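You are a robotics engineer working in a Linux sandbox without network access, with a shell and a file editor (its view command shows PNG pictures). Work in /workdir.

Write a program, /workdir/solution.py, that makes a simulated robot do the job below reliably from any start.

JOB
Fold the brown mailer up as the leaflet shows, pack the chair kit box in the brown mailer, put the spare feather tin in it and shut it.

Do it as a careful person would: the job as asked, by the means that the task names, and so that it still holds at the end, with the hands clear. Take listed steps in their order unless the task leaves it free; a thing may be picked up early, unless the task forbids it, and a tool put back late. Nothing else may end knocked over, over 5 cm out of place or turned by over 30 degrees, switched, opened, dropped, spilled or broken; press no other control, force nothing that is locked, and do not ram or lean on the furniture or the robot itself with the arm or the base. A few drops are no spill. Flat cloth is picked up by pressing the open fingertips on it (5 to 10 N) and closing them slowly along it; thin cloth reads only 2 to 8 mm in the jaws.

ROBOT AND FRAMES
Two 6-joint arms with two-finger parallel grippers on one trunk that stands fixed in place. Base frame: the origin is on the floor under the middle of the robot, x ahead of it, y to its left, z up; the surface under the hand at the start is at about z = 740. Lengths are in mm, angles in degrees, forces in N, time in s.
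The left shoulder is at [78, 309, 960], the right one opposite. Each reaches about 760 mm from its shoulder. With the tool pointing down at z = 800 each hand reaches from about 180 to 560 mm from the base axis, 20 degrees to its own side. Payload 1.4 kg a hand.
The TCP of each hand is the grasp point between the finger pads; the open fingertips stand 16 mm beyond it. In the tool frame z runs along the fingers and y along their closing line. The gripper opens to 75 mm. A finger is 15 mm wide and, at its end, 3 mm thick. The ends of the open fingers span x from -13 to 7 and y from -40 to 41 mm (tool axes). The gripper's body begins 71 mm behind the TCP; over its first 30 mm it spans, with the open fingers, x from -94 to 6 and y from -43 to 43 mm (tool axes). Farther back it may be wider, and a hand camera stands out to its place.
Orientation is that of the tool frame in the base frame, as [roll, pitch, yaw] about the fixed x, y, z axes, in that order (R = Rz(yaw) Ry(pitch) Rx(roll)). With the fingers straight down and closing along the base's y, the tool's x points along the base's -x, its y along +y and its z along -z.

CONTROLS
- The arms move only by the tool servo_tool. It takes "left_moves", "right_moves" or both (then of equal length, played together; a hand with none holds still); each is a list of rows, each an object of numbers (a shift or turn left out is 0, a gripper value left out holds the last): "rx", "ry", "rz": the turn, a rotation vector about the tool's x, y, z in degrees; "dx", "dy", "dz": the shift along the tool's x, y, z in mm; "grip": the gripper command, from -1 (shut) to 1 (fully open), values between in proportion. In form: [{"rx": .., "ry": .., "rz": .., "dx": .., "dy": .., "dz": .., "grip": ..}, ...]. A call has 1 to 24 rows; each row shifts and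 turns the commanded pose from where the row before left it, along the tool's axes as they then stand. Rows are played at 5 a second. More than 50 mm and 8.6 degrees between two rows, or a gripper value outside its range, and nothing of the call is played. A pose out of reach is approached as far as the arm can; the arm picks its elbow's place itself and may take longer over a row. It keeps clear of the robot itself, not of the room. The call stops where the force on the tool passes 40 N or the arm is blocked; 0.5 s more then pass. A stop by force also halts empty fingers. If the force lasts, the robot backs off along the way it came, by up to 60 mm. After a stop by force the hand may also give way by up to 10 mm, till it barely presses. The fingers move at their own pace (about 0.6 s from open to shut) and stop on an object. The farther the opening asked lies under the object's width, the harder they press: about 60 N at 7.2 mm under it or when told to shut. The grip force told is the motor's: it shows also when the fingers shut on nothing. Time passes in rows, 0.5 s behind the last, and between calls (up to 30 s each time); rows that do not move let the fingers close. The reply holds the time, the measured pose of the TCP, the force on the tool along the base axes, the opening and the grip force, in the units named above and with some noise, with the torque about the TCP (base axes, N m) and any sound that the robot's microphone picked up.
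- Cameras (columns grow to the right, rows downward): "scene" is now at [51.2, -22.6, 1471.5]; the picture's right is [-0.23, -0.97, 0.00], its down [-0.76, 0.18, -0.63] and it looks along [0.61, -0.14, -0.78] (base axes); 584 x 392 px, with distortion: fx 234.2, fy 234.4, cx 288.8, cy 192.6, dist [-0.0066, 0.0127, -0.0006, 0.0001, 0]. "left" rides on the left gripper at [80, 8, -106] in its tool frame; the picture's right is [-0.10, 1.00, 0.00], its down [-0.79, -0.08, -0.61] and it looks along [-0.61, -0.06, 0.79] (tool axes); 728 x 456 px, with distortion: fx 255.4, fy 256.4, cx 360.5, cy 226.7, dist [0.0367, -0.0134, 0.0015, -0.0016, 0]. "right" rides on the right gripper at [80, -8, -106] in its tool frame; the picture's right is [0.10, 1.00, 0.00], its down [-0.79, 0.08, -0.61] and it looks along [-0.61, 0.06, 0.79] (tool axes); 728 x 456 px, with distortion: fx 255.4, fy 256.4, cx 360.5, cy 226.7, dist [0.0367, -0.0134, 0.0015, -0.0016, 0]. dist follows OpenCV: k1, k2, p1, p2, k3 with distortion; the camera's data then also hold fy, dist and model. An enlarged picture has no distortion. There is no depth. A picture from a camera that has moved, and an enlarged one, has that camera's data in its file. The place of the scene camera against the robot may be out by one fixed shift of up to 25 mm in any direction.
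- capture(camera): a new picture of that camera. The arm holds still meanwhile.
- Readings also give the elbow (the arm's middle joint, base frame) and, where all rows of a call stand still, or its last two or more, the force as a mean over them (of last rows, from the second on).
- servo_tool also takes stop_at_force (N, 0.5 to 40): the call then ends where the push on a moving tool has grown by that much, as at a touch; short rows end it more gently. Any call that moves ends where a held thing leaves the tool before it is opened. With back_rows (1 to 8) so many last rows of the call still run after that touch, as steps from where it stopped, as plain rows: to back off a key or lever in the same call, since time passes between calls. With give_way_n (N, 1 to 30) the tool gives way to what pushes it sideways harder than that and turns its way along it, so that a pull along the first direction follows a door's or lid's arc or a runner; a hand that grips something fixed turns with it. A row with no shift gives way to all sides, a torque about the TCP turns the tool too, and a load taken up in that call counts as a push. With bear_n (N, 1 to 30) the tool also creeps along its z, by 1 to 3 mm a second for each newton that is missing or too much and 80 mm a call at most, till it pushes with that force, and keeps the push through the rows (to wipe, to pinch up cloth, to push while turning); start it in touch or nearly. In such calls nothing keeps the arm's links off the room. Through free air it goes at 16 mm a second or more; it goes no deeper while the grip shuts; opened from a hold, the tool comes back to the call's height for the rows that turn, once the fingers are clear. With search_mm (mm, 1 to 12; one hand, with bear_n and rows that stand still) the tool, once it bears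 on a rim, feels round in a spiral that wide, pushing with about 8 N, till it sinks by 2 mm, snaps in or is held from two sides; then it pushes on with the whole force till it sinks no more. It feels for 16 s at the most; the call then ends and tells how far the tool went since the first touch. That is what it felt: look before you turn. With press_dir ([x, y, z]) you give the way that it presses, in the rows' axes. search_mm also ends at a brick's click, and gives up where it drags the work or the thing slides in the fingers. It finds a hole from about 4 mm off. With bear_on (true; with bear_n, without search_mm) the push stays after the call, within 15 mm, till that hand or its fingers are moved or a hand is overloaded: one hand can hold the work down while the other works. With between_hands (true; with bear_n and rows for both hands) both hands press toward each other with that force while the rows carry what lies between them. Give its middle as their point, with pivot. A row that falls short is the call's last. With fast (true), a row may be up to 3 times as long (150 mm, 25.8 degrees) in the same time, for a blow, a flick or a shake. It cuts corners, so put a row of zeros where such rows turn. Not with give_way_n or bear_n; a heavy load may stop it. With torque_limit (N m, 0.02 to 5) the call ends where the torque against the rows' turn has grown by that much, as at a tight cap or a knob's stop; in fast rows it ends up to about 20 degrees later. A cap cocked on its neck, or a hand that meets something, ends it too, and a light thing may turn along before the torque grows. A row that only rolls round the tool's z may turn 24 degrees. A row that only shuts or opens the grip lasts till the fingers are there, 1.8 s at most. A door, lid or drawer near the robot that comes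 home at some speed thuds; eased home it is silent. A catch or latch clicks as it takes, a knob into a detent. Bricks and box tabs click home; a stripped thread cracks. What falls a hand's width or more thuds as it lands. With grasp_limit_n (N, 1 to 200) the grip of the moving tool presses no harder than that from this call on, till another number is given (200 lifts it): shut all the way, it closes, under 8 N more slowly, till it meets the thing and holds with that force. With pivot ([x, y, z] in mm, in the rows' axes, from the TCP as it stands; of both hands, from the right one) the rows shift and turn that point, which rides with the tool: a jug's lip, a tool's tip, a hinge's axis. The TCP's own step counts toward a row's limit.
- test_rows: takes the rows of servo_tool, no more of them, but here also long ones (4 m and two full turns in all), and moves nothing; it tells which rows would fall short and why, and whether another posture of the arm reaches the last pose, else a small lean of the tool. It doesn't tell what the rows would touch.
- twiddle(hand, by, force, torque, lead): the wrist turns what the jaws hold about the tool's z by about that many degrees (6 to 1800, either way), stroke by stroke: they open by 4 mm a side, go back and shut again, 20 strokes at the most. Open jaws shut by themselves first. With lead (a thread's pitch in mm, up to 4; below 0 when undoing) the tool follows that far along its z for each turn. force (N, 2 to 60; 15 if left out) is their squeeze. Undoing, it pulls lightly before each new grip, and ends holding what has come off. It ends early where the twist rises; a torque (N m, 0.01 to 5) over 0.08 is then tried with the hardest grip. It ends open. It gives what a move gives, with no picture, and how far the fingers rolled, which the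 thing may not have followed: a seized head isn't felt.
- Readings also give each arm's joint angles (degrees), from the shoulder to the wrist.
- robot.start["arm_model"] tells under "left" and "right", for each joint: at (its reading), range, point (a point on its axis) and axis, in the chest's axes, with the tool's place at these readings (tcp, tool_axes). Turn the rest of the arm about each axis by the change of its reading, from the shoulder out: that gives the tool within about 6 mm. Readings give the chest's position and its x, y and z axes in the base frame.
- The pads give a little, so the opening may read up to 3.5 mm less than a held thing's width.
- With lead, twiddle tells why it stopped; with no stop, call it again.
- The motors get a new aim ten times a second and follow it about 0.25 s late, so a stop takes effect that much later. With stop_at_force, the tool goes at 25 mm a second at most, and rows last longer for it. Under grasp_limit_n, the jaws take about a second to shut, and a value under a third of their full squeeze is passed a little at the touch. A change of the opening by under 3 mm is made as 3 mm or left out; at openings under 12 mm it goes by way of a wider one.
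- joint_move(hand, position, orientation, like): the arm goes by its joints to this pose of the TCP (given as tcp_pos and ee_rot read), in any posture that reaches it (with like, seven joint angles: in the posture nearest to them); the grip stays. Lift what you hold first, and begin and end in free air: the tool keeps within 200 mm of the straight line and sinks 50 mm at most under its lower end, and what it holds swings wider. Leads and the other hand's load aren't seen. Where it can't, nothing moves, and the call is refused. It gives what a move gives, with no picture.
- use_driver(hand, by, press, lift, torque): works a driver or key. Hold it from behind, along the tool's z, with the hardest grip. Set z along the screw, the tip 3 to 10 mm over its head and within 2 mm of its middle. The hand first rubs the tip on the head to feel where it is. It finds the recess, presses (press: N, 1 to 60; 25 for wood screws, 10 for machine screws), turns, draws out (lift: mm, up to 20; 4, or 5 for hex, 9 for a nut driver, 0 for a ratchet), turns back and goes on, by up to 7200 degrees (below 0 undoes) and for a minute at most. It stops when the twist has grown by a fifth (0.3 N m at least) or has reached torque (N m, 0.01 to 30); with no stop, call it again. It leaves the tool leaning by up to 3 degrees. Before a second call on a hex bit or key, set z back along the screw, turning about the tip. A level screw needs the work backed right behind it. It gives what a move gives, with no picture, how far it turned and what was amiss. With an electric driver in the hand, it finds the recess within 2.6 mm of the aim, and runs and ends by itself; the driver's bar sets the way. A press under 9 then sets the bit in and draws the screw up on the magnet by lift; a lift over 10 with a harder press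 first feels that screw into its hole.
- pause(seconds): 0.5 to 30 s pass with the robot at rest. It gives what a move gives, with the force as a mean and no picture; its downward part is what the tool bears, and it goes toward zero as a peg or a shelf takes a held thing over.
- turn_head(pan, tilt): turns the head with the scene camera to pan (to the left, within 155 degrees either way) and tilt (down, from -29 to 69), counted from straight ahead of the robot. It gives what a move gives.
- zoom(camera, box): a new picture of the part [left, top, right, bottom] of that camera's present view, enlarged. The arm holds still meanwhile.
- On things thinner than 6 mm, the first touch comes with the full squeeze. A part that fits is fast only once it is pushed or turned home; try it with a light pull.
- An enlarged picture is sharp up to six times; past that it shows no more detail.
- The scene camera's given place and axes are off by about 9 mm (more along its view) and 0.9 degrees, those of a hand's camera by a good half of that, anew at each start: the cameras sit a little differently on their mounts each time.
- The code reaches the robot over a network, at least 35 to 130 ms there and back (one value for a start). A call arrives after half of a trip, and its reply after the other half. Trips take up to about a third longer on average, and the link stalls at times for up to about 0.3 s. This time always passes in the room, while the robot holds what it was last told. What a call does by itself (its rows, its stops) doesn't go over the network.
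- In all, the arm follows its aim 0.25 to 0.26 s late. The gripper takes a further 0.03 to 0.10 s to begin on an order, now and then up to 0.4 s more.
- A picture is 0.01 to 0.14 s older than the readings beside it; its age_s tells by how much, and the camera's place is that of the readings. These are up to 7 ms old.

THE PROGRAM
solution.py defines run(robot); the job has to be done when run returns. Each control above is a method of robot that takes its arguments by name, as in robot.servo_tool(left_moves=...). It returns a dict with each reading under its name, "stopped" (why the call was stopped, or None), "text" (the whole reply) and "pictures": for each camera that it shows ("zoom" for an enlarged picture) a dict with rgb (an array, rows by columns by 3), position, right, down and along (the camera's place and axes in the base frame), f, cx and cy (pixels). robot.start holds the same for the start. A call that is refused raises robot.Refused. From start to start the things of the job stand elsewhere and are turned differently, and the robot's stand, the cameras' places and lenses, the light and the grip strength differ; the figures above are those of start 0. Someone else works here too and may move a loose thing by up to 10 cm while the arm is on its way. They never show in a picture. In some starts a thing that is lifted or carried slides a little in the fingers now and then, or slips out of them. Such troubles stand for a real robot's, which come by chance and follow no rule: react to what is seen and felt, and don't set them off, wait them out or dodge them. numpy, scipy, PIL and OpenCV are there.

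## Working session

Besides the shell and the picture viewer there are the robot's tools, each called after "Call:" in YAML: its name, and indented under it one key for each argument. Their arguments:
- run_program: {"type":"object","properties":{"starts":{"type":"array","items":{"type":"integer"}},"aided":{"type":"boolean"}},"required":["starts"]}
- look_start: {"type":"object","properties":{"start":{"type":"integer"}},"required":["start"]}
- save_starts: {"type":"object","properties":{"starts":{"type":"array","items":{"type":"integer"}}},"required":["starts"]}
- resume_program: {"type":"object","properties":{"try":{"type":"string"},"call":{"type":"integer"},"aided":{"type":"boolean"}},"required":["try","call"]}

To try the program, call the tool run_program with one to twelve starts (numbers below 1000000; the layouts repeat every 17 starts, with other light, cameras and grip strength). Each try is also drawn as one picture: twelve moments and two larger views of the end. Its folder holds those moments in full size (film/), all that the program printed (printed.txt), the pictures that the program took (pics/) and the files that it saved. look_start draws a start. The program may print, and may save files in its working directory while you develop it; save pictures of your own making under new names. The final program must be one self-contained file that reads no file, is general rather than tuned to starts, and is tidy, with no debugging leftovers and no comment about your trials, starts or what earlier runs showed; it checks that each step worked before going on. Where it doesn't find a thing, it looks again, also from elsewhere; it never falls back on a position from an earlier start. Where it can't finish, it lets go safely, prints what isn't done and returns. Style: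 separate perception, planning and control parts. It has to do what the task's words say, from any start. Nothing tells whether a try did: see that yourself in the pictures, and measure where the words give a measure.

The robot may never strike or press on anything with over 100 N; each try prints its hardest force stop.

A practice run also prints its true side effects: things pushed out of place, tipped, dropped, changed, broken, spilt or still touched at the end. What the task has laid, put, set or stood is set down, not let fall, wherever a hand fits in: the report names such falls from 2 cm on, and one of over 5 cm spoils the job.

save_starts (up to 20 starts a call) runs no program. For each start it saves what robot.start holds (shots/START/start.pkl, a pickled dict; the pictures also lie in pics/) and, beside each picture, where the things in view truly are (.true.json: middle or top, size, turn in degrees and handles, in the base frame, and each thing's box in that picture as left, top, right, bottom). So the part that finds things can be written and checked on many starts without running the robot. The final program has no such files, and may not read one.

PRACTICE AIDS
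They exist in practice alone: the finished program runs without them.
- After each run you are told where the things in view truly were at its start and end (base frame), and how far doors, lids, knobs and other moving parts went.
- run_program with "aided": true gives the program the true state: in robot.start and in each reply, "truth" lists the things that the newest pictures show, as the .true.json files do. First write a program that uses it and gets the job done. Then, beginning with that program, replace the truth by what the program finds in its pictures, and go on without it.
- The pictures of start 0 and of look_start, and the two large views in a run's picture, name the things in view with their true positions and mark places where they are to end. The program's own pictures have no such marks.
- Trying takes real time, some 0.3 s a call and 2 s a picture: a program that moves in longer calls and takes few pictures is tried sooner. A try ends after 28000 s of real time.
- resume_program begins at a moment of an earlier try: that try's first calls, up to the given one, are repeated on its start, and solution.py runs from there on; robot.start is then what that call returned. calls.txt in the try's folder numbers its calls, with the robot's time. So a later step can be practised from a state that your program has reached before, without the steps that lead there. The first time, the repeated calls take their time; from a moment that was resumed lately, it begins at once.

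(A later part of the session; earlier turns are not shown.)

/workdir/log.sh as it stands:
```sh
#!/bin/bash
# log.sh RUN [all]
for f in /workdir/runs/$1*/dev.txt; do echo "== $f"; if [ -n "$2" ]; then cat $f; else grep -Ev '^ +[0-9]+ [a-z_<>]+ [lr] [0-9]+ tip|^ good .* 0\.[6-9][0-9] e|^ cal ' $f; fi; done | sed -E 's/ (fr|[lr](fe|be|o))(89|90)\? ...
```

```bash
cd /workdir; cat fw.sh; cat brief.sh; cat s.sh; ./fw.sh 129 | cut -c1-260 | head -60
```

```text
#!/bin/bash
for f in /workdir/runs/$1*/dev.txt; do echo "== $f"; awk '/^STEP 2/{p=1} /^STEP 3/{exit} p' $f | awk '/TROUBLE/{print "TROUBLE",$2,$8} /roll_front_wall/ && $5>=19 && /lead \[-?[0-9]+ -?[0-9]+ -[2-9][0-9]/ {printf "w%s F%s,%s\n",$NF,$(NF-4),$(NF-2)} /look/ && $3~/\// {print $4,$5,$6,$NF,"|"}' | paste -sd' ' | sed 's/  */ /g' | cut -c1-620; done
#!/bin/bash
# brief.sh RUN : steps, troubles, stops
for f in /workdir/runs/$1*/dev.txt; do echo "== $f"; python - $f <<'P'
import sys,re
out=[];last=''
for l in open(sys.argv[1]):
    l=l.strip()
    if l.startswith('STEP'): w=l.split();out.append('[%s@%s]'%(w[1],w[w.index('call')+1]))
    elif l.startswith('look'):
        last=l;e=re.search(r'e\[(.*?)\]',l);bad=[m for m in re.findall(r'([a-z]+)(-?\d+)\((-?\d+)\)',l) if abs(int(m[1])-int(m[2]))>9]
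        fit=max(float(x.split(':')[0]) for x in l.split()[2].split('/')) if ':' in l.split()[2] else 0
        if bad or fit<.36 or e and max(abs(float(x)) for x in e.group(1).split())>3.5: out.append('{%s %.2f %s %s}'%(l.split()[1],fit,e.group(0) if e else '',' '.join('%s%s(%s)'%m for m in bad)))
    elif l.startswith('TROUBLE'): out.append('\n  '+re.sub(r'\(the readings.*one','',l)[:230]+'\n ')
    elif l.startswith('>>'): out.append('click' if 'click' in l else 'slip@'+l.split()[1] if 'left the tool' in l else '' if 'stopped' in l or 'reach' in l else l[:80])
    elif l.startswith('set_aside'): out.append('aside-'+l.split()[-1])
    elif l.startswith('carry'): out.append('C')
    elif l.startswith(('END','GAVE','survey','Trace','File')) or 'Error' in l: out.append('\n'+re.sub(r'array|\(|\)|\'','',l)[:170]+'\n')
print(re.sub(r'\n\s*\n','\n',' '.join(out)).strip())
P
done
s () 
{ 
    ./log.sh $1 all | awk -v a=$2 -v b=$3 '{n=0; for(i=1;i<=NF;i++) if($i ~ /^[0-9]+$/){n=$i+0;break}} ($1=="STEP"){n=$(NF-3)+0} n>=a && n<=b'
}
== /workdir/runs/129_start148/dev.txt
[313 -359 3] fr22 | w58.7 F[-3,15] [324 -394 5] fr30 | w50.4 F[-2,13] [324 -394 5] fr47 | w3.6 F[-3,14] [330 -392 6] fr76 |
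== /workdir/runs/129_start150/dev.txt
[356 -133 -3] fr22 | w59.0 F[-7,17] [359 -133 -3] fr31 | w49.2 F[2,15] [359 -133 -3] fr48 | w6.0 F[0,11] [359 -133 -3] fr75? |
== /workdir/runs/129_start151/dev.txt
[298 -272 26] fr26 | w57.7 F[-4,15] [323 -271 27] fr33 | w49.3 F[-6,13] [327 -269 28] fr43 | w2.4 F[-3,13] [327 -268 28] fr76 |
== /workdir/runs/129_start153/dev.txt
[410 -191 -10] fr22 | w58.2 F[-4,16] [412 -191 -10] fr32 | TROUBLE 105 stopped [418 -190 -10] fr33 | [418 -191 -10] fr33 | w48.0 F[-5,18] [398 -173 -10] fr49 | w7.4 F[-3,13] [398 -173 -10] fr75 |
== /workdir/runs/129_start154/dev.txt
[456 -189 -66] fr26 | TROUBLE 83 stopped [460 -198 -65] fr25 | [459 -198 -65] fr26? | TROUBLE 92 stopped [464 -206 -65] fr27 | [464 -206 -65] fr27? | w58.2 F[-2,18] [468 -212 -65] fr34 | w51.5 F[-5,16] [468 -215 -64] fr45 | w4.4 F[-1,15] [468 -214 -64] fr70? |
== /workdir/runs/129_start155/dev.txt
[340 -174 -8] fr23 | w58.9 F[-3,16] [344 -175 -8] fr28 | w54.5 F[-3,16] [349 -176 -8] fr35 | w46.4 F[-4,17] [349 -176 -8] fr52 | w6.1 F[-2,14] [350 -177 -11] fr73 |
== /workdir/runs/129_start157/dev.txt
[348 -190 -23] fr25 | w56.6 F[-2,16] [351 -192 -23] fr37 | w2.2 F[-2,15] [350 -193 -23] fr75(78) |
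== /workdir/runs/129_start158/dev.txt
[318 -88 -16] fr23 | TROUBLE 91 stopped [340 -111 -15] fr24 | [339 -111 -15] fr26? | w57.4 F[-3,18] [341 -113 -16] fr36 | w43.4 F[-2,15] [341 -113 -16] fr56 | TROUBLE 114 stopped [355 -116 -17] fr56 | [355 -117 -17] fr56? | w9.8 F[5,13] [356 -117 -17] fr76? |
== /workdir/runs/129_start159/dev.txt
[388 -287 -24] fr20 | w59.3 F[-5,16] [390 -288 -24] fr28 | w56.4 F[-4,16] [350 -278 -25] fr33 | w47.1 F[-2,14] [348 -278 -25] fr52 | TROUBLE 134 stopped [361 -285 -25] fr52 | [362 -284 -25] fr51 | w7.3 F[-3,15] [362 -285 -25] fr75 |
== /workdir/runs/129_start161/dev.txt
[406 -214 32] fr22 | w58.6 F[-5,16] [357 -252 34] fr33 | w48.4 F[-4,15] [357 -252 34] fr49 | w9.3 F[-3,14] [357 -251 37] fr75 |
== /workdir/runs/129_start163/dev.txt
[385 -289 15] fr22 | w59.7 F[-4,17] [387 -289 15] fr29 | w51.5 F[-6,16] [390 -287 15] fr41 | w2.7 F[0,15] [390 -287 15] fr75 |
== /workdir/runs/129_start164/dev.txt
[307 -401 6] fr22 | w58.7 F[-3,13] [310 -401 7] fr31 | w54.7 F[-4,14] [317 -399 7] fr40 | w2.5 F[-7,16] [317 -399 7] fr75 |
```

```bash
cd /workdir; ./brief.sh 129 | cut -c1-330 | head -80
```

```text
== /workdir/runs/129_start148/dev.txt
survey [336.5 -242.1 -1.3] leaflet [456 208 0] table [115 -650] {kit: [243 , 152.5, 84 ], tin: [373 , 66.5, 0 ]}
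 [0@8] [1@37] [2@63] [2@91] [2@102] [2@108] [3@117] aside-tin C [4@171] C [5@186] C [6@194] C slip@209 click [7@227] C [8@247] C [9@257] C slip@268 click [10@281] C [11@292] C [12@314] [13@327] C [14@340] [15@358] {373 0.31 e[-1.2 -0.9 0.1] } 
END 373 900.3 real 1989 [351 -70 17] e[-1.2 -0.9 0.1] fr90? ba89? li88? tu88? lfe90? lbe90? lo90? lt90? li90? lw101? rfe90 rbe90? ro90 rt90 ri90 rw101?
== /workdir/runs/129_start150/dev.txt
survey [329.5 -108.4 -4.1] leaflet [468 334 2] table [160 -515] {kit: [295.5, 377 , 0 ], tin: [230.5, 281.5, 0 ]}
 [0@8] [1@36] [2@62] [2@85] [2@91] [2@97] [3@106] [4@137] [5@150] C [6@158] click [7@182] C [8@201] C [9@210] C click [10@230] [11@239] C [12@259] 
  TROUBLE 263 the tin is not in the fingers ['transfer', 'transfer', 'pick_up']
  [12@268] [13@281] C [14@294] [15@312] 
END 329 801.5 real 1764 [352 -69 17] e[-1.6 -0.8 0.2] fr90? ba89? li88? tu88? lfe90? lbe90? lo90? lt90? li90? lw100? rfe90 rbe90? ro90? rt90 ri90? rw101?
== /workdir/runs/129_start151/dev.txt
survey [265 -246.2 23.4] leaflet [426 194 2] table [105 -645] {kit: [338., 218., -72], tin: [203.5, 98 , 0 ]}
 [0@8] [1@37] [2@64] [2@87] [2@97] [2@103] [3@112] C C [4@158] C [5@173] C [6@181] C C C slip@201 click [7@214] C C [8@238] C {252 0.53 e[-1.6 -0.2 -0.1] lbe59(85)} [8@252] [9@262] aside-kit C C C click [10@319] C [11@330] C [12@352] [13@366] C [14@380] [15@398] 
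END 418 996.5 real 2070 [356 -76 15] e[-0.4 -1.1 -0.1] fr90? ba89? li90? tu88? lfe90? lbe90? lo90? lt90? li90? lw101? rfe90 rbe90? ro90? rt90 ri90? rw99?
== /workdir/runs/129_start153/dev.txt
survey [401.9 -193.8 -9.7] leaflet [608 230 2] table [300 -605] {kit: [502.5, 183 , -18 ], tin: [339., 85., 0]}
 [0@8] [1@35] [2@64] [2@82] [2@88] aside-tin  
  TROUBLE 105 the right hand was stopped: stopped in row 15 (right hand): the force on the tool passed its limit at 40 N  ['roll_front_wall', 'move', 'move', 'play', 'play']
  [2@111] [2@122] [3@131] C [4@165] [5@178] C [6@186] C click [7@213] [8@230] [9@236] C slip@247 click [10@260] [11@269] C [12@291] [13@304] C [14@317] [15@335] 
END 354 844.0 real 1733 [355 -69 17] e[-2.2 -0.6 1 ] fr90? ba89? li88? tu88? lfe90? lbe90? lo90? lt90? li90? lw102? rfe90 rbe90? ro90? rt90 ri90? rw101?
== /workdir/runs/129_start154/dev.txt
survey [454.8 -190.1 -65.8] leaflet [574 206 -3] table [250 -655] {kit: [478.5, 235 , -56 ], tin: [427., 113., 0]}
 [0@8] [1@35] [2@62] [2@80]  
  TROUBLE 83 the right hand was stopped: stopped in row 20 (right hand): the force on the tool passed its limit at 40 N  ['roll_front_wall', 'move', 'move', 'play', 'play']
  [2@89]  
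  TROUBLE 92 the right hand was stopped: stopped in row 20 (right hand): the force on the tool passed its limit at 40 N  ['roll_front_wall', 'move', 'move', 'play', 'play']
  [2@98] [2@104] [2@110] [3@119] {121 0.59 e[0.7 0.6 -0.4] fr70(80)} C C [4@165] [5@178] aside-tin C [6@211] click [7@235] C [8@254] C [9@262] C click [10@282] [11@291] C [12@312] [13@325] C [14@338] [15@356] slip@366 
END 378 939.7 real 1841 [365 -69 16] e[0.2 -0.5 0.2] fr90? ba89? li88? tu88? lfe90? lbe90? lo90? lt90? li90? lw101? rfe90 rbe90? ro90? rt90 ri90? rw100?
== /workdir/runs/129_start155/dev.txt
survey [303.2 -155.1 -8.7] leaflet [484 180 -1] table [155 -670] {kit: [370.5, 220.5, 49 ], tin: [230.5, 91 , 0 ]}
 [0@8] [1@36] [2@63] [2@86] [2@92] [2@98] [2@104] slip@108 slip@109 [3@118] [4@150] C [5@179] C [6@187] click [7@212] C [8@231] aside-tin aside-tin C [9@272] C click [10@292] [11@301] C [12@323] [13@336] C [14@349] [15@367] 
END 386 925.3 real 1955 [348 -69 18] e[-1.2 -0.9 0.3] fr90? ba89? li88? tu88? lfe90? lbe90? lo90? lt90? li90? lw102? rfe90 rbe90? ro90 rt90 ri90? rw101?
== /workdir/runs/129_start157/dev.txt
survey [345.3 -185.1 -22.8] leaflet [490 234 4] table [150 -610] {kit: [295.5, 54 , -32 ], tin: [258.5, 199 , 0 ]}
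 [0@8] [1@34] [2@62] [2@80] [2@87] [3@96] aside-kit C {121 0.52 e[1 -4.3 0.5] } {129 0.54 e[0.4 -0.4 -0.4] ba51(40)} [4@140] [5@153] [6@160] slip@174 slip@175 click [7@189] C [8@209] C [9@219] C slip@228 slip@231 click [10@245] [11@254] C [12@275] [13@288] C [14@301] [15@319] 
END 338 813.0 real 1703 [350 -69 17] e[-0.7 -1.4 0.2] fr90? ba89? li87? tu88? lfe90? lbe90? lo90? lt90? li90? lw101? rfe90 rbe90? ro90 rt90 ri90? rw101?
== /workdir/runs/129_start158/dev.txt
survey [324.2 -85.9 -15.5] leaflet [504 346 -1] table [145 -510] {kit: [413.5, 233 , -29 ], tin: [220.5, 109.5, 0 ]}
 [0@8] [1@37] [2@64]  [2@82]  
  TROUBLE 91 the right hand was stopped: stopped in row 24 (right hand): the force on the tool passed its limit at 40 N  ['roll_front_wall', 'move', 'move', 'play', 'play']
  [2@97] [2@104] [2@111]  
  TROUBLE 114 the right hand was stopped: stopped in row 17 (right hand): the force on the tool passed its limit at 40 N  ['roll_front_wall', 'move', 'move', 'play', 'play']
  [2@120] [3@129] C {144 0.52 e[3 -1.7 0.1] fr69(80)} [4@163] C [5@178] C [6@186] slip@199 click [7@213] C [8@233] C [9@242] aside-kit C slip@273 click [10@287] [11@296] C [12@318] [13@331] C [14@344] [15@362] {381 0.34 e[-2 0.3 0.8] } 
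END 381 927.1 real 2002 [352 -70 17] e[-2 0.3 0.8] fr90? ba89? li88? tu88? lfe90? lbe90? lo90? lt90? li90? lw100? rfe90 rbe90? ro90 rt90 ri90 rw102?
== /workdir/runs/129_start159/dev.txt
survey [433.8 -335.9 -22.5] leaflet [588 126 4] table [250 -725] {kit: [380 , 166.5, -23 ], tin: [471.5, -58.5, 0 ]}
 [0@8] [1@35] [2@62] aside-tin aside-tin  [2@107] [2@114] [2@125] [2@131]  
  TROUBLE 134 the right hand was stopped: stopped in row 16 (right hand): the force on the tool passed its limit at 40 N  ['roll_front_wall', 'move', 'move', 'play', 'play']
  [2@140] [3@149] C {174 0.47 e[5.7 -2.6 -0.1] } [4@193] C [5@208] C [6@216] C slip@231 click [7@248] C [8@268] C [9@276] C slip@286 click [10@299] [11@308] C [12@330] [13@343] C [14@356] [15@374] 
END 393 954.6 real 1890 [361 -74 15] e[-0.5 -0.6 0.2] fr90? ba89? li93? tu88? lfe90? lbe90? lo90? lt90? li90? lw101? rfe90 rbe90? ro90? rt90 ri90? rw102?
== /workdir/runs/129_start161/dev.txt
survey [425.3 -210.8 32 ] leaflet [610 238 -1] table [265 -595] {kit: [502.5, 307.5, -83 ], tin: [373., 138., 0]}
 [0@8] [1@35] [2@61] [2@79] [2@90] [2@96] slip@102 [3@108] C [4@153] aside-tin [5@177] C [6@185] click [7@209] C [8@228] C [9@236] slip@244 click [10@258] [11@267] C [12@289] [13@302] C [14@315] [15@333] {348 0.32 e[0.4 -1.7 -0.2] } 
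END 348 870.9 real 1724 [354 -67 18] e[0.4 -1.7 -0.2] fr90? ba89? li88? tu88? lfe90? lbe90? lo90? lt90? li90? lw102? rfe90 rbe90? ro90? rt90 ri90? rw101?
== /workdir/runs/129_start163/dev.txt
survey [406.1 -283.3 14.7] leaflet [602 214 -1] table [265 -645] {kit: [497 , 106.5, -35 ], tin: [393., 114., 0]}
 [0@8] [1@34] [2@61] [2@79] [2@85] [2@91] [3@100] aside-tin C [4@154] [5@167] aside-kit C [6@198] slip@212 click [7@225] C [8@245] C [9@253] C slip@262 click [10@277] [11@286] C [12@307] [13@320] C [14@333] [15@351] 
END 370 898.7 real 1797 [351 -68 17] e[0.4 -0.2 -0.7] fr90? ba89? li88? tu88? lfe90? lbe90? lo90? lt90? li90? lw102? rfe90? rbe90? ro90 rt90 ri90? rw101?
== /workdir/runs/129_start164/dev.txt
survey [265.4 -304.7 2.8] leaflet [450 162 1] table [110 -695] {kit: [359 , 218.5, -2 ], tin: [351.5, -21.5, 0 ]}
 [0@8] [1@37] [2@64] [2@92] [2@98] [2@104] [3@113] aside-tin aside-tin C [4@179] C [5@194] C C [6@204] C C slip@221 slip@222 click [7@236] C [8@256] C C [9@289] C slip@299 slip@300 click [10@315] [11@324] C [12@346] [13@359] C  [14@372] [15@391] 
END 410 951.6 real 1958 [351 -68 17] e[-2.4 -1 0.2] fr90? ba89? li86? tu88? lfe90? lbe90? lo90? lt90? li90? lw101? rfe90 rbe90? ro90? rt90 ri90? rw101?
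```

```bash
cd /workdir; . s.sh; s 129_start153 102 112 | cut -c1-250; echo; s 129_start154 80 102 | cut -c1-250; echo; s 129_start158 111 124 | cut -c1-250
```

```text
 good 102 kit [509 186 -18] 0.91 e[-2.2 -0.6 -0.3]
 good 102 tin [357 256 0] 0.85 e[-2.4 -2.5 0 ]
 stance 102 right -35 10 180 38
 MOVED 103 spare feather tin [347 88 749] [13 168 0]
 103 approach r 10 tip [-75 -35 78] lead [0 -0 -2] 0.3 F [1 -2 2] w 74.9
 look 104 0.61:177 [412 -192 -10] e[0.2 -0.8 0 ] fr33
 >> 105 stopped in row 15 (right hand): the force on the tool passed its limit at 40 N (the readings are from after the stop); the commanded pose is now the measured one
 105 roll_front_wall r 24 tip [-72 -32 9] lead [0 0 0] 0.0 F [2 0 -0] w 68.5
TROUBLE 105 the right hand was stopped: stopped in row 15 (right hand): the force on the tool passed its limit at 40 N (the readings are from after the stop); the commanded pose is
 106 back_off r 10 tip [-71 -46 77] lead [3 -1 4] 1.3 F [-1 -1 -2] w 74.9
 look 107 0.61:175/0.60:175/0.61:176/0.61:173 [418 -190 -10] e[-0.8 0.8 -0.3] fr33
 anchor 108 right [-0.9 0.2 -1.6] None
 109 park r 9 tip [-138 -365 242] lead [-3 -1 0] 0.5 F [-1 2 -4] w 74.9
 look 110 0.65:248/0.65:246/0.66:248/0.65:245 [418 -191 -10] e[-0.8 -0 0 ] fr33
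 good 111 kit [510 186 -18] 0.91 e[-1.7 -0.6 -0.3]
 good 111 tin [357 256 0] 0.85 e[-2.4 -2.5 0 ]
STEP 2 fold the front wall up call 111 t=194.8 real 396 
 112 approach r 12 tip [0 -1 36] lead [-0 1 -3] 0.2 F [1 0 1] w 74.9

 look 80 0.61:110/0.61:105 [456 -189 -66] e[2 0.2 0 ] fr26
STEP 2 fold the front wall up call 80 t=126.7 real 267 
 stance 80 right -60 0 0 43
 81 approach r 1 tip [-79 -62 75] lead [1 2 0] 0.4 F [-0 -6 -1] w 75.0
 look 82 0.60:136 [456 -189 -66] e[2 0.2 0 ] fr26
 >> 83 stopped in row 20 (right hand): the force on the tool passed its limit at 40 N (the readings are from after the stop); the commanded pose is now the measured one
 83 roll_front_wall r 24 tip [-77 -61 17] lead [0 0 0] 0.0 F [0 2 1] w 63.9
TROUBLE 83 the right hand was stopped: stopped in row 20 (right hand): the force on the tool passed its limit at 40 N (the readings are from after the stop); the commanded pose is 
 84 back_off r 10 tip [-58 -59 81] lead [1 -0 7] 0.7 F [-0 0 -1] w 75.0
 look 85 0.64:176/0.64:177/0.64:176/0.64:174 [460 -198 -65] e[1.6 -0 -0.7] fr25
 anchor 86 right [-0.2 -0.1 -0.6] None
 87 park r 11 tip [193 -362 240] lead [3 -1 5] 0.4 F [6 1 1] w 75.0
 look 88 0.70:272/0.70:272/0.70:272/0.70:270 [459 -198 -65] e[0.8 -0 -0.7] fr26?
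 good 89 kit [479 234 -56] 0.89 e[1.4 -1.9 0.8]
 good 89 tin [428 112 0] 0.86 e[0.4 -1.8 -0 ]
STEP 2 fold the front wall up call 89 t=143.6 real 304 
 stance 89 right -60 0 0 43
 90 approach r 12 tip [-77 -60 75] lead [-1 0 0] 0.3 F [1 -6 0] w 75.0
 look 91 0.63:150 [459 -198 -65] e[0.8 -0 -0.4] fr26
 >> 92 stopped in row 20 (right hand): the force on the tool passed its limit at 40 N (the readings are from after the stop); the commanded pose is now the measured one
 92 roll_front_wall r 24 tip [-76 -61 16] lead [-0 0 0] 0.0 F [-0 2 0] w 65.1
TROUBLE 92 the right hand was stopped: stopped in row 20 (right hand): the force on the tool passed its limit at 40 N (the readings are from after the stop); the commanded pose is 
 93 back_off r 10 tip [-57 -59 81] lead [-0 0 7] 0.7 F [-0 -1 -2] w 74.5
 look 94 0.64:176/0.64:176/0.64:176/0.64:173 [464 -206 -65] e[1.3 -0.2 0.3] fr27
 anchor 95 right [-1.3 0.6 -2.7] None
 96 park r 11 tip [181 -366 244] lead [0 -0 2] 0.4 F [3 0 2] w 74.5
 look 97 0.71:274/0.71:274/0.71:273/0.71:271 [464 -206 -65] e[1.3 -0.2 0.3] fr27?
 good 98 kit [479 234 -56] 0.89 e[1.4 -1.9 0.8]
 good 98 tin [428 112 0] 0.85 e[0.4 -1.8 -0 ]
STEP 2 fold the front wall up call 98 t=164.4 real 339 
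 stance 98 right -60 0 0 43
 99 approach r 11 tip [-80 -55 74] lead [2 -5 1] 0.2 F [-0 -7 1] w 74.5
 look 100 0.61:143 [464 -206 -65] e[1.5 -0.2 0.3] fr27
 101 roll_front_wall r 24 tip [-64 -57 23] lead [23 -11 -56] 8.3 F [-2 0 18] w 58.2

 look 111 0.51:78/0.20:30 [341 -113 -16] e[0.5 -0.4 0 ] fr56
STEP 2 fold the front wall up call 111 t=217.1 real 478 
 stance 111 right 35 10 0 43
 112 approach r 1 tip [-58 33 76] lead [2 2 -0] 0.1 F [-2 -1 0] w 74.6
 look 113 0.51:90 [341 -113 -16] e[0.5 -0.4 -0.3] fr56
 >> 114 stopped in row 17 (right hand): the force on the tool passed its limit at 40 N (the readings are from after the stop); the commanded pose is now the measured one
 114 roll_front_wall r 31 tip [-52 38 6] lead [0 0 0] 0.0 F [1 0 -0] w 68.3
TROUBLE 114 the right hand was stopped: stopped in row 17 (right hand): the force on the tool passed its limit at 40 N (the readings are from after the stop); the commanded pose is
 115 back_off r 10 tip [-59 22 74] lead [5 3 5] 1.7 F [1 1 -1] w 75.0
 look 116 0.57:93/0.57:91/0.57:93/0.57:93 [355 -116 -17] e[0.8 0.9 0.5] fr56
 anchor 117 right [-1.3 -0.3 -1.8] None
 118 park r 17 tip [-36 -418 242] lead [0 0 2] 0.5 F [-3 4 -3] w 75.0
 look 119 0.68:259/0.68:257/0.68:258/0.68:259 [355 -117 -17] e[0.8 0.1 0.5] fr56?
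 good 120 kit [408 231 -29] 0.89 e[-1.2 -0.8 -0.5]
 good 120 tin [216 108 0] 0.87 e[0.6 -1.9 -0 ]
STEP 2 fold the front wall up call 120 t=235.3 real 517 
 stance 120 right -60 0 0 43
 121 approach r 16 tip [-57 -60 76] lead [-0 -0 -1] 0.2 F [3 4 -1] w 75.0
 look 122 0.61:144 [355 -117 -17] e[0.8 0.1 0.5] fr56
 124 roll_front_wall r 29 tip [-36 -62 5] lead [39 7 -54] 12.3 F [5 4 13] w 9.8
```

```bash
cd /workdir; cat src/z_dev.py | cut -c1-220; ls runs/129_start154 runs/129_start154/film | head -40; head -c 1500 runs/129_start154/calls.txt
```

```text
# ---------------------------------------------------------------- DEV TAIL
import pickle, time, glob, os, traceback
np.set_printoptions(precision=1, suppress=True, linewidth=190)
DEV = dict(n=0, truth=None, G=None, states={}, log=[], t0=time.time())
def pname(n):
    w=n.replace('brown mailer','').split();s={'left':1,'right':-1}.get(w[0]);r=' '.join(w[1:] if s else w)
    r={'front wall':'front','back wall':'back','tuck flap':'tuck','outer wall':'outer','wall top':'top','inner wall':'inner','lid wing':'wing'}.get(r,r)
    return (r,s) if s else r
def short(n): return n[:2] if isinstance(n,str) else 'rl'[n[1]>0]+''.join(w[0] for w in n[0].split())
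def tidy(s): return re.sub(r'\[ ','[',re.sub(r'\.(?=[ \]])','',re.sub(' +',' ',s)))
LOG=open('dev.txt','w')
def say(*a):
    LOG.write(tidy(' '.join(map(str,a)))+'\n');LOG.flush()
class Spy:
    def __init__(s,robot): s.r=robot;s.start=robot.start;s.Refused=robot.Refused
    def __getattr__(s,name):
        def call(**k):
            DEV['n']+=1;r=getattr(s.r,name)(**k)
            if r.get('truth'):
                DEV['truth']=r['truth']
                for t in r['truth']:
                    if 'brown' not in t['name'] and 'centre' in t:
                        c=vec(*t['centre']);o=DEV.setdefault(t['name'],c)
                        if norm(c-o)>1.6 and not DEV.get('carrying'): say('   MOVED',DEV['n'],t['name'],o,c-o);DEV[t['name']]=c
            if 'time_s' in r: DEV['time']=r['time_s']
            if name=='joint_move': say('   anchor',DEV['n'],k['hand'],vec(*r[k['hand']+'_tcp_pos'])-k['position'],r['stopped'])
            if name=='servo_tool':
                for l in r['text'].split('\n'):
                    if re.search('stopped|heard|out of reach|refused',l): say('   >>',DEV['n'],l[:170])
            return r
        return call
def truth_spot(name='brown mailer'):
    t=[t for t in DEV['truth'] or [] if t['name']==name]
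    if not t: return None
    s=vec(*t[0]['centre'][:2],t[0]['yaw']+90*(name=='brown mailer'))
    if DEV['G'] is None: return s
    return vec(*chain(DEV['G'],on_table(s))[0][:2],wrap(s[2]+rvec(DEV['G'][1])[2]))
def truth_angles(): return {pname(t['name']):t['now'] for t in DEV['truth'] or [] if 'now' in t}
def report(eyes):
    T=truth_angles();s=truth_spot();o=[]
    for n in PANELS:
        b=eyes.angles.get(n,0)
        if abs(b)>2 or abs(T.get(n,0))>2: o.append('%s%.0f'%(short(n),b)+('(%.0f)'%T[n] if n in T and abs(T[n]-b)>2.5 else '?'*(bool(T) and n not in T)))
    return '%s%s %s'%(eyes.spot.round(),'' if s is None else ' e%s'%(eyes.spot-s),' '.join(o))
_track=track_mailer
def track_mailer(*a):
    t=_track(*a);DEV['fits'].append('%.2f:%.0f'%(t.fit,t.score))
    v=a[0].view;pickle.dump(dict(n=DEV['n'],picture=v.picture if DEV.get('last')!=DEV['n'] else None,pose=v.pose,arms=DEV['arms'] if DEV.get('last')!=DEV['n'] else None,args=a[1:],got=tuple(t),ts=truth_spot(),ta=truth_an
    return t
LOOKS=open('looks.pkl','wb')
DEV['fits']=[]
_look=Eyes.look
def look(s,*a,**k):
    DEV['fits']=[];DEV['arms']=[tuple(np.float32(x) for x in a) for a in s.rig.in_sight()]
    try: _look(s,*a,**k)
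    finally: say('  look',DEV['n'],'/'.join(DEV['fits']),report(s))
Eyes.look=look
_survey=Eyes.survey
def survey(s,*a):
    try: _survey(s,*a)
    except Trouble as e: say('survey',a,e);raise
    t=truth_spot()
    if t is not None: DEV['G']=chain(on_table(s.spot),inverse(on_table(t)))
    say('survey',s.spot,'leaflet',s.room.leaflet,'table',s.room.table,s.room.goods)
Eyes.survey=survey
_shift=Eyes.shift_world
def shift_world(s,d):
    _shift(s,d)
    if DEV['G'] is not None: DEV['G']=chain((d,np.eye(3)),DEV['G'])
Eyes.shift_world=shift_world
_good=spot_good
def spot_good(view,name,*a,**k):
    s,f=_good(view,name,*a,**k);t=truth_spot({'kit':'chair kit box','tin':'spare feather tin'}[name])
    say('   good',DEV['n'],name,s.round(),'%.2f'%f,'' if t is None else 'e%s'%vec(*(s-t)[:2],wrap(s[2]-t[2],180)*(name=='kit')));return s,f
_fit=fit_calibration
def fit_calibration(h,S):
    c,m=_fit(h,S);say('  cal',h,len(S),'misfit',m,'offsets',c.values[0],'base',c.values[4]);return c,m
_sight=Eyes.sighting
def sighting(s,h):
    try: return _sight(s,h)
    except Trouble as e: say('   sighting',DEV['n'],e);raise
Eyes.sighting=sighting
_play=Rig.play
def play(s,hand,aims,*a,**k):
    try: _play(s,hand,aims,*a,**k)
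    finally:
        if DEV.get('eyes') is not None and DEV['eyes'].spot is not None:
            P=inverse(on_table(DEV['eyes'].spot));c=s.calibrations[hand];a=chain(P,c.posture(solve(hand,s.pose(hand)))[:2]);b=chain(P,c.posture(solve(hand,s.aims[hand][:2]))[:2])
            fr=[f for f in traceback.extract_stack() if f.name not in('play','move','grip','move_hold','travel','go','go_to')][-1]
            say('     .',DEV['n'],fr.name,hand[0],len(aims),'tip',(a[0]+a[1]@TIP).round(),'lead',(b[0]+b[1]@TIP-a[0]-a[1]@TIP).round(),'%.1f'%norm(rvec(a[1].T@b[1])),'F',(P[1]@s.reading[hand+'_force']).round(),'w',s.widt
Rig.play=play
for _n in ('take','carry','set_aside'):
    def _wrap(f,n):
        def g(s,*a): say('  ',n,DEV['n'],*[tuple(x) if isinstance(x,tuple) else x for x in a]);return f(s,*a)
        return g
    setattr(Hands,_n,_wrap(getattr(Hands,_n),_n))
_place=Hands.place_blank
def place_blank(s):
    st=_place(s);say('   stance',DEV['n'],*st);return st
Hands.place_blank=place_blank
_transfer=Hands.transfer
def transfer(s,*a):
    DEV['carrying']=True
    try: _transfer(s,*a)
    finally: DEV['carrying']=False
Hands.transfer=transfer
def plain(job,index):
    e,h=job.eyes,job.hands
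    return dict(index=index,cal={k:c.values if c.fitted else None for k,c in job.rig.calibrations.items()},aims={k:tuple(a) for k,a in job.rig.aims.items()},
      reading={k:v for k,v in job.rig.reading.items() if k not in('pictures','truth')},mounts=e.mounts,fix=e.fix,wide=(e.wide.picture,e.wide.pose),spot=e.spot,angles=dict(e.angles),
      room=(e.room.table,e.room.leaflet,dict(e.room.goods)),hold=h.hold and (tuple(h.hold.clamp),)+tuple(h.hold[1:]),packed=dict(e.packed),laid=set(job.laid),clicks=(job.rig.clicks,dict(job.clicks_before)),G=DEV['G'])
def restore(robot,S):
    job=Job.__new__(Job);real=robot.start;robot.start=dict(S['reading'],pictures={h:S['wide'][0] for h in SIDE});job.__init__(robot);e=job.eyes
    for k,v in S['cal'].items():
        if v is not None: job.rig.calibrations[k]=Calibration(k,v)
    job.rig.aims={k:Aim(*a) for k,a in S['aims'].items()};e.mounts,e.fix,e.spot,e.angles=S['mounts'],S['fix'],S['spot'],S['angles']
    e.wide=View(*S['wide']).balance(TABLE_MIDDLE);e.room=Room(*S['room'][:2]);e.room.goods=S['room'][2];job.hands=Hands(job.rig,e)
    job.hands.hold=S['hold'] and Hold(Clamp(*S['hold'][0]),*S['hold'][1:]);e.packed=S['packed'];job.laid=S.get('laid',set());DEV['G']=S['G'];job.rig.clicks,job.clicks_before=S.get('clicks',(0,{s:-1 for s in (1,-1) if is_
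def run(robot):
    robot=Spy(robot);index=0
    if CFG.get('resume'):
        name,call=CFG['resume'];S=pickle.load(open(glob.glob('/workdir/runs/%s*/states.pkl'%name)[0],'rb'))[call];DEV['n']=call;job=restore(robot,S);index=S['index']
    else:
        job=Job(robot);job.survey()
    DEV['eyes']=job.eyes;titles=[st.title for st in job.steps()];fails=0
    def save(i): DEV['states'][DEV['n']]=plain(job,i);pickle.dump(DEV['states'],open('states.pkl','wb'))
    def attempt(st):
        i=titles.index(st.title);save(i)
        if i>=CFG.get('until',99): raise SystemExit('until')
        def action():
            nonlocal fails
            say('STEP',i,st.title,'call',DEV['n'],'t=%s'%DEV.get('time'),'real %.0f'%(time.time()-DEV['t0']),job.eyes.packed or '');print(i,end=' ')
            try: st.action()
            except Trouble as e:
                say('TROUBLE',DEV['n'],e,[f.name for f in traceback.extract_tb(e.__traceback__)][2:]);fails+=1
                if fails>CFG.get('fails',99): raise SystemExit('trouble %s'%e)
                raise
        Job.attempt(job,st._replace(action=action))
    job.attempt=attempt
    try:
        if CFG.get('test'): return CFG['test'](job)
        job.work();save(99);print('TODO' if job.todo() else 'DONE',[st.title for st in job.todo()[:1]])
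    except (Trouble,SystemExit) as e: print('GAVE UP',e);say('GAVE UP',e)
    except Exception as e: say(traceback.format_exc()[-900:]);raise
    say('END',DEV['n'],DEV.get('time'),'real %.0f'%(time.time()-DEV['t0']),report(job.eyes))
runs/129_start154:
calls.txt
dev.txt
film
film.png
looks.pkl
pics
printed.txt
solution.py
states.pkl

runs/129_start154/film:
00_0s.png
01_31s.png
02_68s.png
03_115s.png
04_164s.png
05_237s.png
06_339s.png
07_469s.png
08_620s.png
09_771s.png
10_909s.png
11_947s.png
1 0.9 s servo_tool
2 2.9 s servo_tool
3 4.0 s servo_tool
4 6.0 s servo_tool
5 7.3 s turn_head
6 7.5 s capture
7 8.0 s zoom
8 9.2 s zoom
9 13.9 s servo_tool
10 14.1 s capture
11 15.5 s servo_tool
12 15.7 s capture
13 17.8 s servo_tool
14 18.0 s capture
15 19.6 s servo_tool
16 19.7 s capture
17 21.5 s servo_tool
18 21.7 s capture
19 25.4 s servo_tool
20 25.6 s capture
21 27.1 s servo_tool
22 27.3 s capture
23 29.3 s servo_tool
24 29.5 s capture
25 31.3 s servo_tool
26 31.4 s capture
27 33.8 s servo_tool
28 34.0 s capture
29 35.3 s servo_tool
30 35.5 s capture
31 37.4 s servo_tool
32 37.5 s capture
33 43.1 s servo_tool
34 44.4 s servo_tool
35 44.6 s zoom
36 47.5 s servo_tool
37 47.7 s capture
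38 49.5 s servo_tool
39 49.7 s capture
40 52.7 s servo_tool
41 52.8 s capture
42 54.8 s servo_tool
43 55.0 s capture
44 57.4 s servo_tool
45 57.5 s capture
46 59.3 s servo_tool
47 59.5 s capture
48 62.5 s servo_tool
49 62.6 s capture
50 68.2 s servo_tool
51 70.5 s servo_tool
52 70.6 s capture
53 73.4 s servo_tool
54 73.6 s capture
55 75.6 s servo_tool
56 75.7 s capture
57 78.4 s servo_tool
58 78.5 s capture
59 80.1 s servo_tool
60 80.2 s capture
61 83.4 s servo_tool
62 83.6 s zoom
63 88.8 s servo_tool
64 89.0 s zoom
65 92.0 s servo_tool
66 93.9 s servo_tool
67 99.7 s servo_tool
68 101.8 s servo_tool
69 102.9 s pause
70 104.2 s servo_tool
71 105.4 s servo_tool
72 107.5 s servo_tool
73 109.4 s servo_tool
74 115.3 s servo_tool
75 118.8 s servo_tool
76 122.4 s pause
77 123.7 s servo_tool
78 125
```

```bash
cd /workdir; for s in 153 154 158 159; do cat runs/129_start$s/printed.txt | cut -c1-300; echo; done; grep -c . runs/12[2569]*/dev.txt | wc -l; grep -H "TROUBLE" runs/12[2569]*/dev.txt | sed 's/(the readings.*one//' | cut -c1-230
```

```text
0 1 2 2 2 Trouble in the step "fold the front wall up": the right hand was stopped: stopped in row 15 (right hand): the force on the tool passed its limit at 40 N (the readings are from after the stop); the commanded pose is now the measured one
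2 2 3 4 5 6 7 8 9 10 11 12 13 14 15 DONE []

0 1 2 2 Trouble in the step "fold the front wall up": the right hand was stopped: stopped in row 20 (right hand): the force on the tool passed its limit at 40 N (the readings are from after the stop); the commanded pose is now the measured one
2 Trouble in the step "fold the front wall up": the right hand was stopped: stopped in row 20 (right hand): the force on the tool passed its limit at 40 N (the readings are from after the stop); the commanded pose is now the measured one
2 2 2 3 4 5 6 7 8 9 10 11 12 13 14 15 DONE []

0 1 2 2 Trouble in the step "fold the front wall up": the right hand was stopped: stopped in row 24 (right hand): the force on the tool passed its limit at 40 N (the readings are from after the stop); the commanded pose is now the measured one
2 2 2 Trouble in the step "fold the front wall up": the right hand was stopped: stopped in row 17 (right hand): the force on the tool passed its limit at 40 N (the readings are from after the stop); the commanded pose is now the measured one
2 3 4 5 6 7 8 9 10 11 12 13 14 15 DONE []

0 1 2 2 2 2 2 Trouble in the step "fold the front wall up": the right hand was stopped: stopped in row 16 (right hand): the force on the tool passed its limit at 40 N (the readings are from after the stop); the commanded pose is now the measured one
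2 3 4 5 6 7 8 9 10 11 12 13 14 15 DONE []

42
runs/122_start111/dev.txt:TROUBLE 102 the right hand was stopped: stopped in row 3 (right hand): the force on the tool passed its limit at 40 N  ['crack_front_wall', 'grip', 'play', 'play']
runs/122_start111/dev.txt:TROUBLE 119 the right hand was stopped: stopped in row 5 (right hand): the force on the tool passed its limit at 40 N  ['crack_front_wall', 'grip', 'play', 'play']
runs/122_start111/dev.txt:TROUBLE 134 the right hand was stopped: stopped in row 22 (right hand): the force on the tool passed its limit at 40 N  ['roll_front_wall', 'move', 'move', 'play', 'play']
runs/122_start111/dev.txt:TROUBLE 184 the finger missed the lid ['lever_under_lid']
runs/122_start113/dev.txt:TROUBLE 234 the mailer does not look as expected ['look', 'look']
runs/122_start113/dev.txt:TROUBLE 243 the right hand fell short ['prepare', 'g', 'take', 'move', 'move', 'play', 'play']
runs/122_start114/dev.txt:TROUBLE 70 the right hand fell short ['crack_front_wall', 'move', 'move', 'play', 'play']
runs/122_start117/dev.txt:TROUBLE 76 the right hand was stopped: stopped in row 5 (right hand): the force on the tool passed its limit at 40 N  ['crack_front_wall', 'grip', 'play', 'play']
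runs/125_start125/dev.txt:TROUBLE 66 the kit is not in the fingers ['place_blank', 'place_blank', 'g', 'set_aside', 'transfer', 'transfer', 'pick_up']
runs/125_start127/dev.txt:TROUBLE 185 the tin is not in the fingers ['prepare', 'g', 'set_aside', 'transfer', 'transfer', 'pick_up']
runs/125_start130/dev.txt:TROUBLE 179 the left hand fell short ['press_on', 'move', 'move', 'play', 'play']
runs/125_start130/dev.txt:TROUBLE 375 the tin is not in the fingers ['transfer', 'transfer', 'pick_up']
runs/126_start131/dev.txt:TROUBLE 66 the right hand was stopped: stopped in row 16 (right hand): the arm was blocked (forearm on something outside); the commanded pose is now the measured one ['place_blank', 'place_blank', 'move',
runs/126_start133/dev.txt:TROUBLE 102 the right hand was stopped: stopped in row 15 (right hand): the force on the tool passed its limit at 40 N  ['roll_front_wall', 'move', 'move', 'play', 'play']
runs/126_start135/dev.txt:TROUBLE 99 the kit is not in the fingers ['prepare', 'g', 'set_aside', 'transfer', 'transfer', 'pick_up']
runs/126_start147/dev.txt:TROUBLE 442 the mailer does not look as expected ['look', 'look']
runs/126_start147/dev.txt:TROUBLE 464 the mailer has moved ['prepare', 'g', 'take', 'approach']
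runs/126_start147/dev.txt:TROUBLE 498 the mailer does not look as expected ['prepare', 'g', 'take', 'approach', 'look', 'look']
runs/126_start147/dev.txt:TROUBLE 505 the mailer has moved ['prepare', 'g', 'take', 'approach']
runs/126_start147/dev.txt:TROUBLE 512 the mailer has moved ['prepare', 'g', 'take', 'approach']
runs/129_start150/dev.txt:TROUBLE 263 the tin is not in the fingers ['transfer', 'transfer', 'pick_up']
runs/129_start153/dev.txt:TROUBLE 105 the right hand was stopped: stopped in row 15 (right hand): the force on the tool passed its limit at 40 N  ['roll_front_wall', 'move', 'move', 'play', 'play']
runs/129_start154/dev.txt:TROUBLE 83 the right hand was stopped: stopped in row 20 (right hand): the force on the tool passed its limit at 40 N  ['roll_front_wall', 'move', 'move', 'play', 'play']
runs/129_start154/dev.txt:TROUBLE 92 the right hand was stopped: stopped in row 20 (right hand): the force on the tool passed its limit at 40 N  ['roll_front_wall', 'move', 'move', 'play', 'play']
runs/129_start158/dev.txt:TROUBLE 91 the right hand was stopped: stopped in row 24 (right hand): the force on the tool passed its limit at 40 N  ['roll_front_wall', 'move', 'move', 'play', 'play']
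runs/129_start158/dev.txt:TROUBLE 114 the right hand was stopped: stopped in row 17 (right hand): the force on the tool passed its limit at 40 N  ['roll_front_wall', 'move', 'move', 'play', 'play']
runs/129_start159/dev.txt:TROUBLE 134 the right hand was stopped: stopped in row 16 (right hand): the force on the tool passed its limit at 40 N  ['roll_front_wall', 'move', 'move', 'play', 'play']
```

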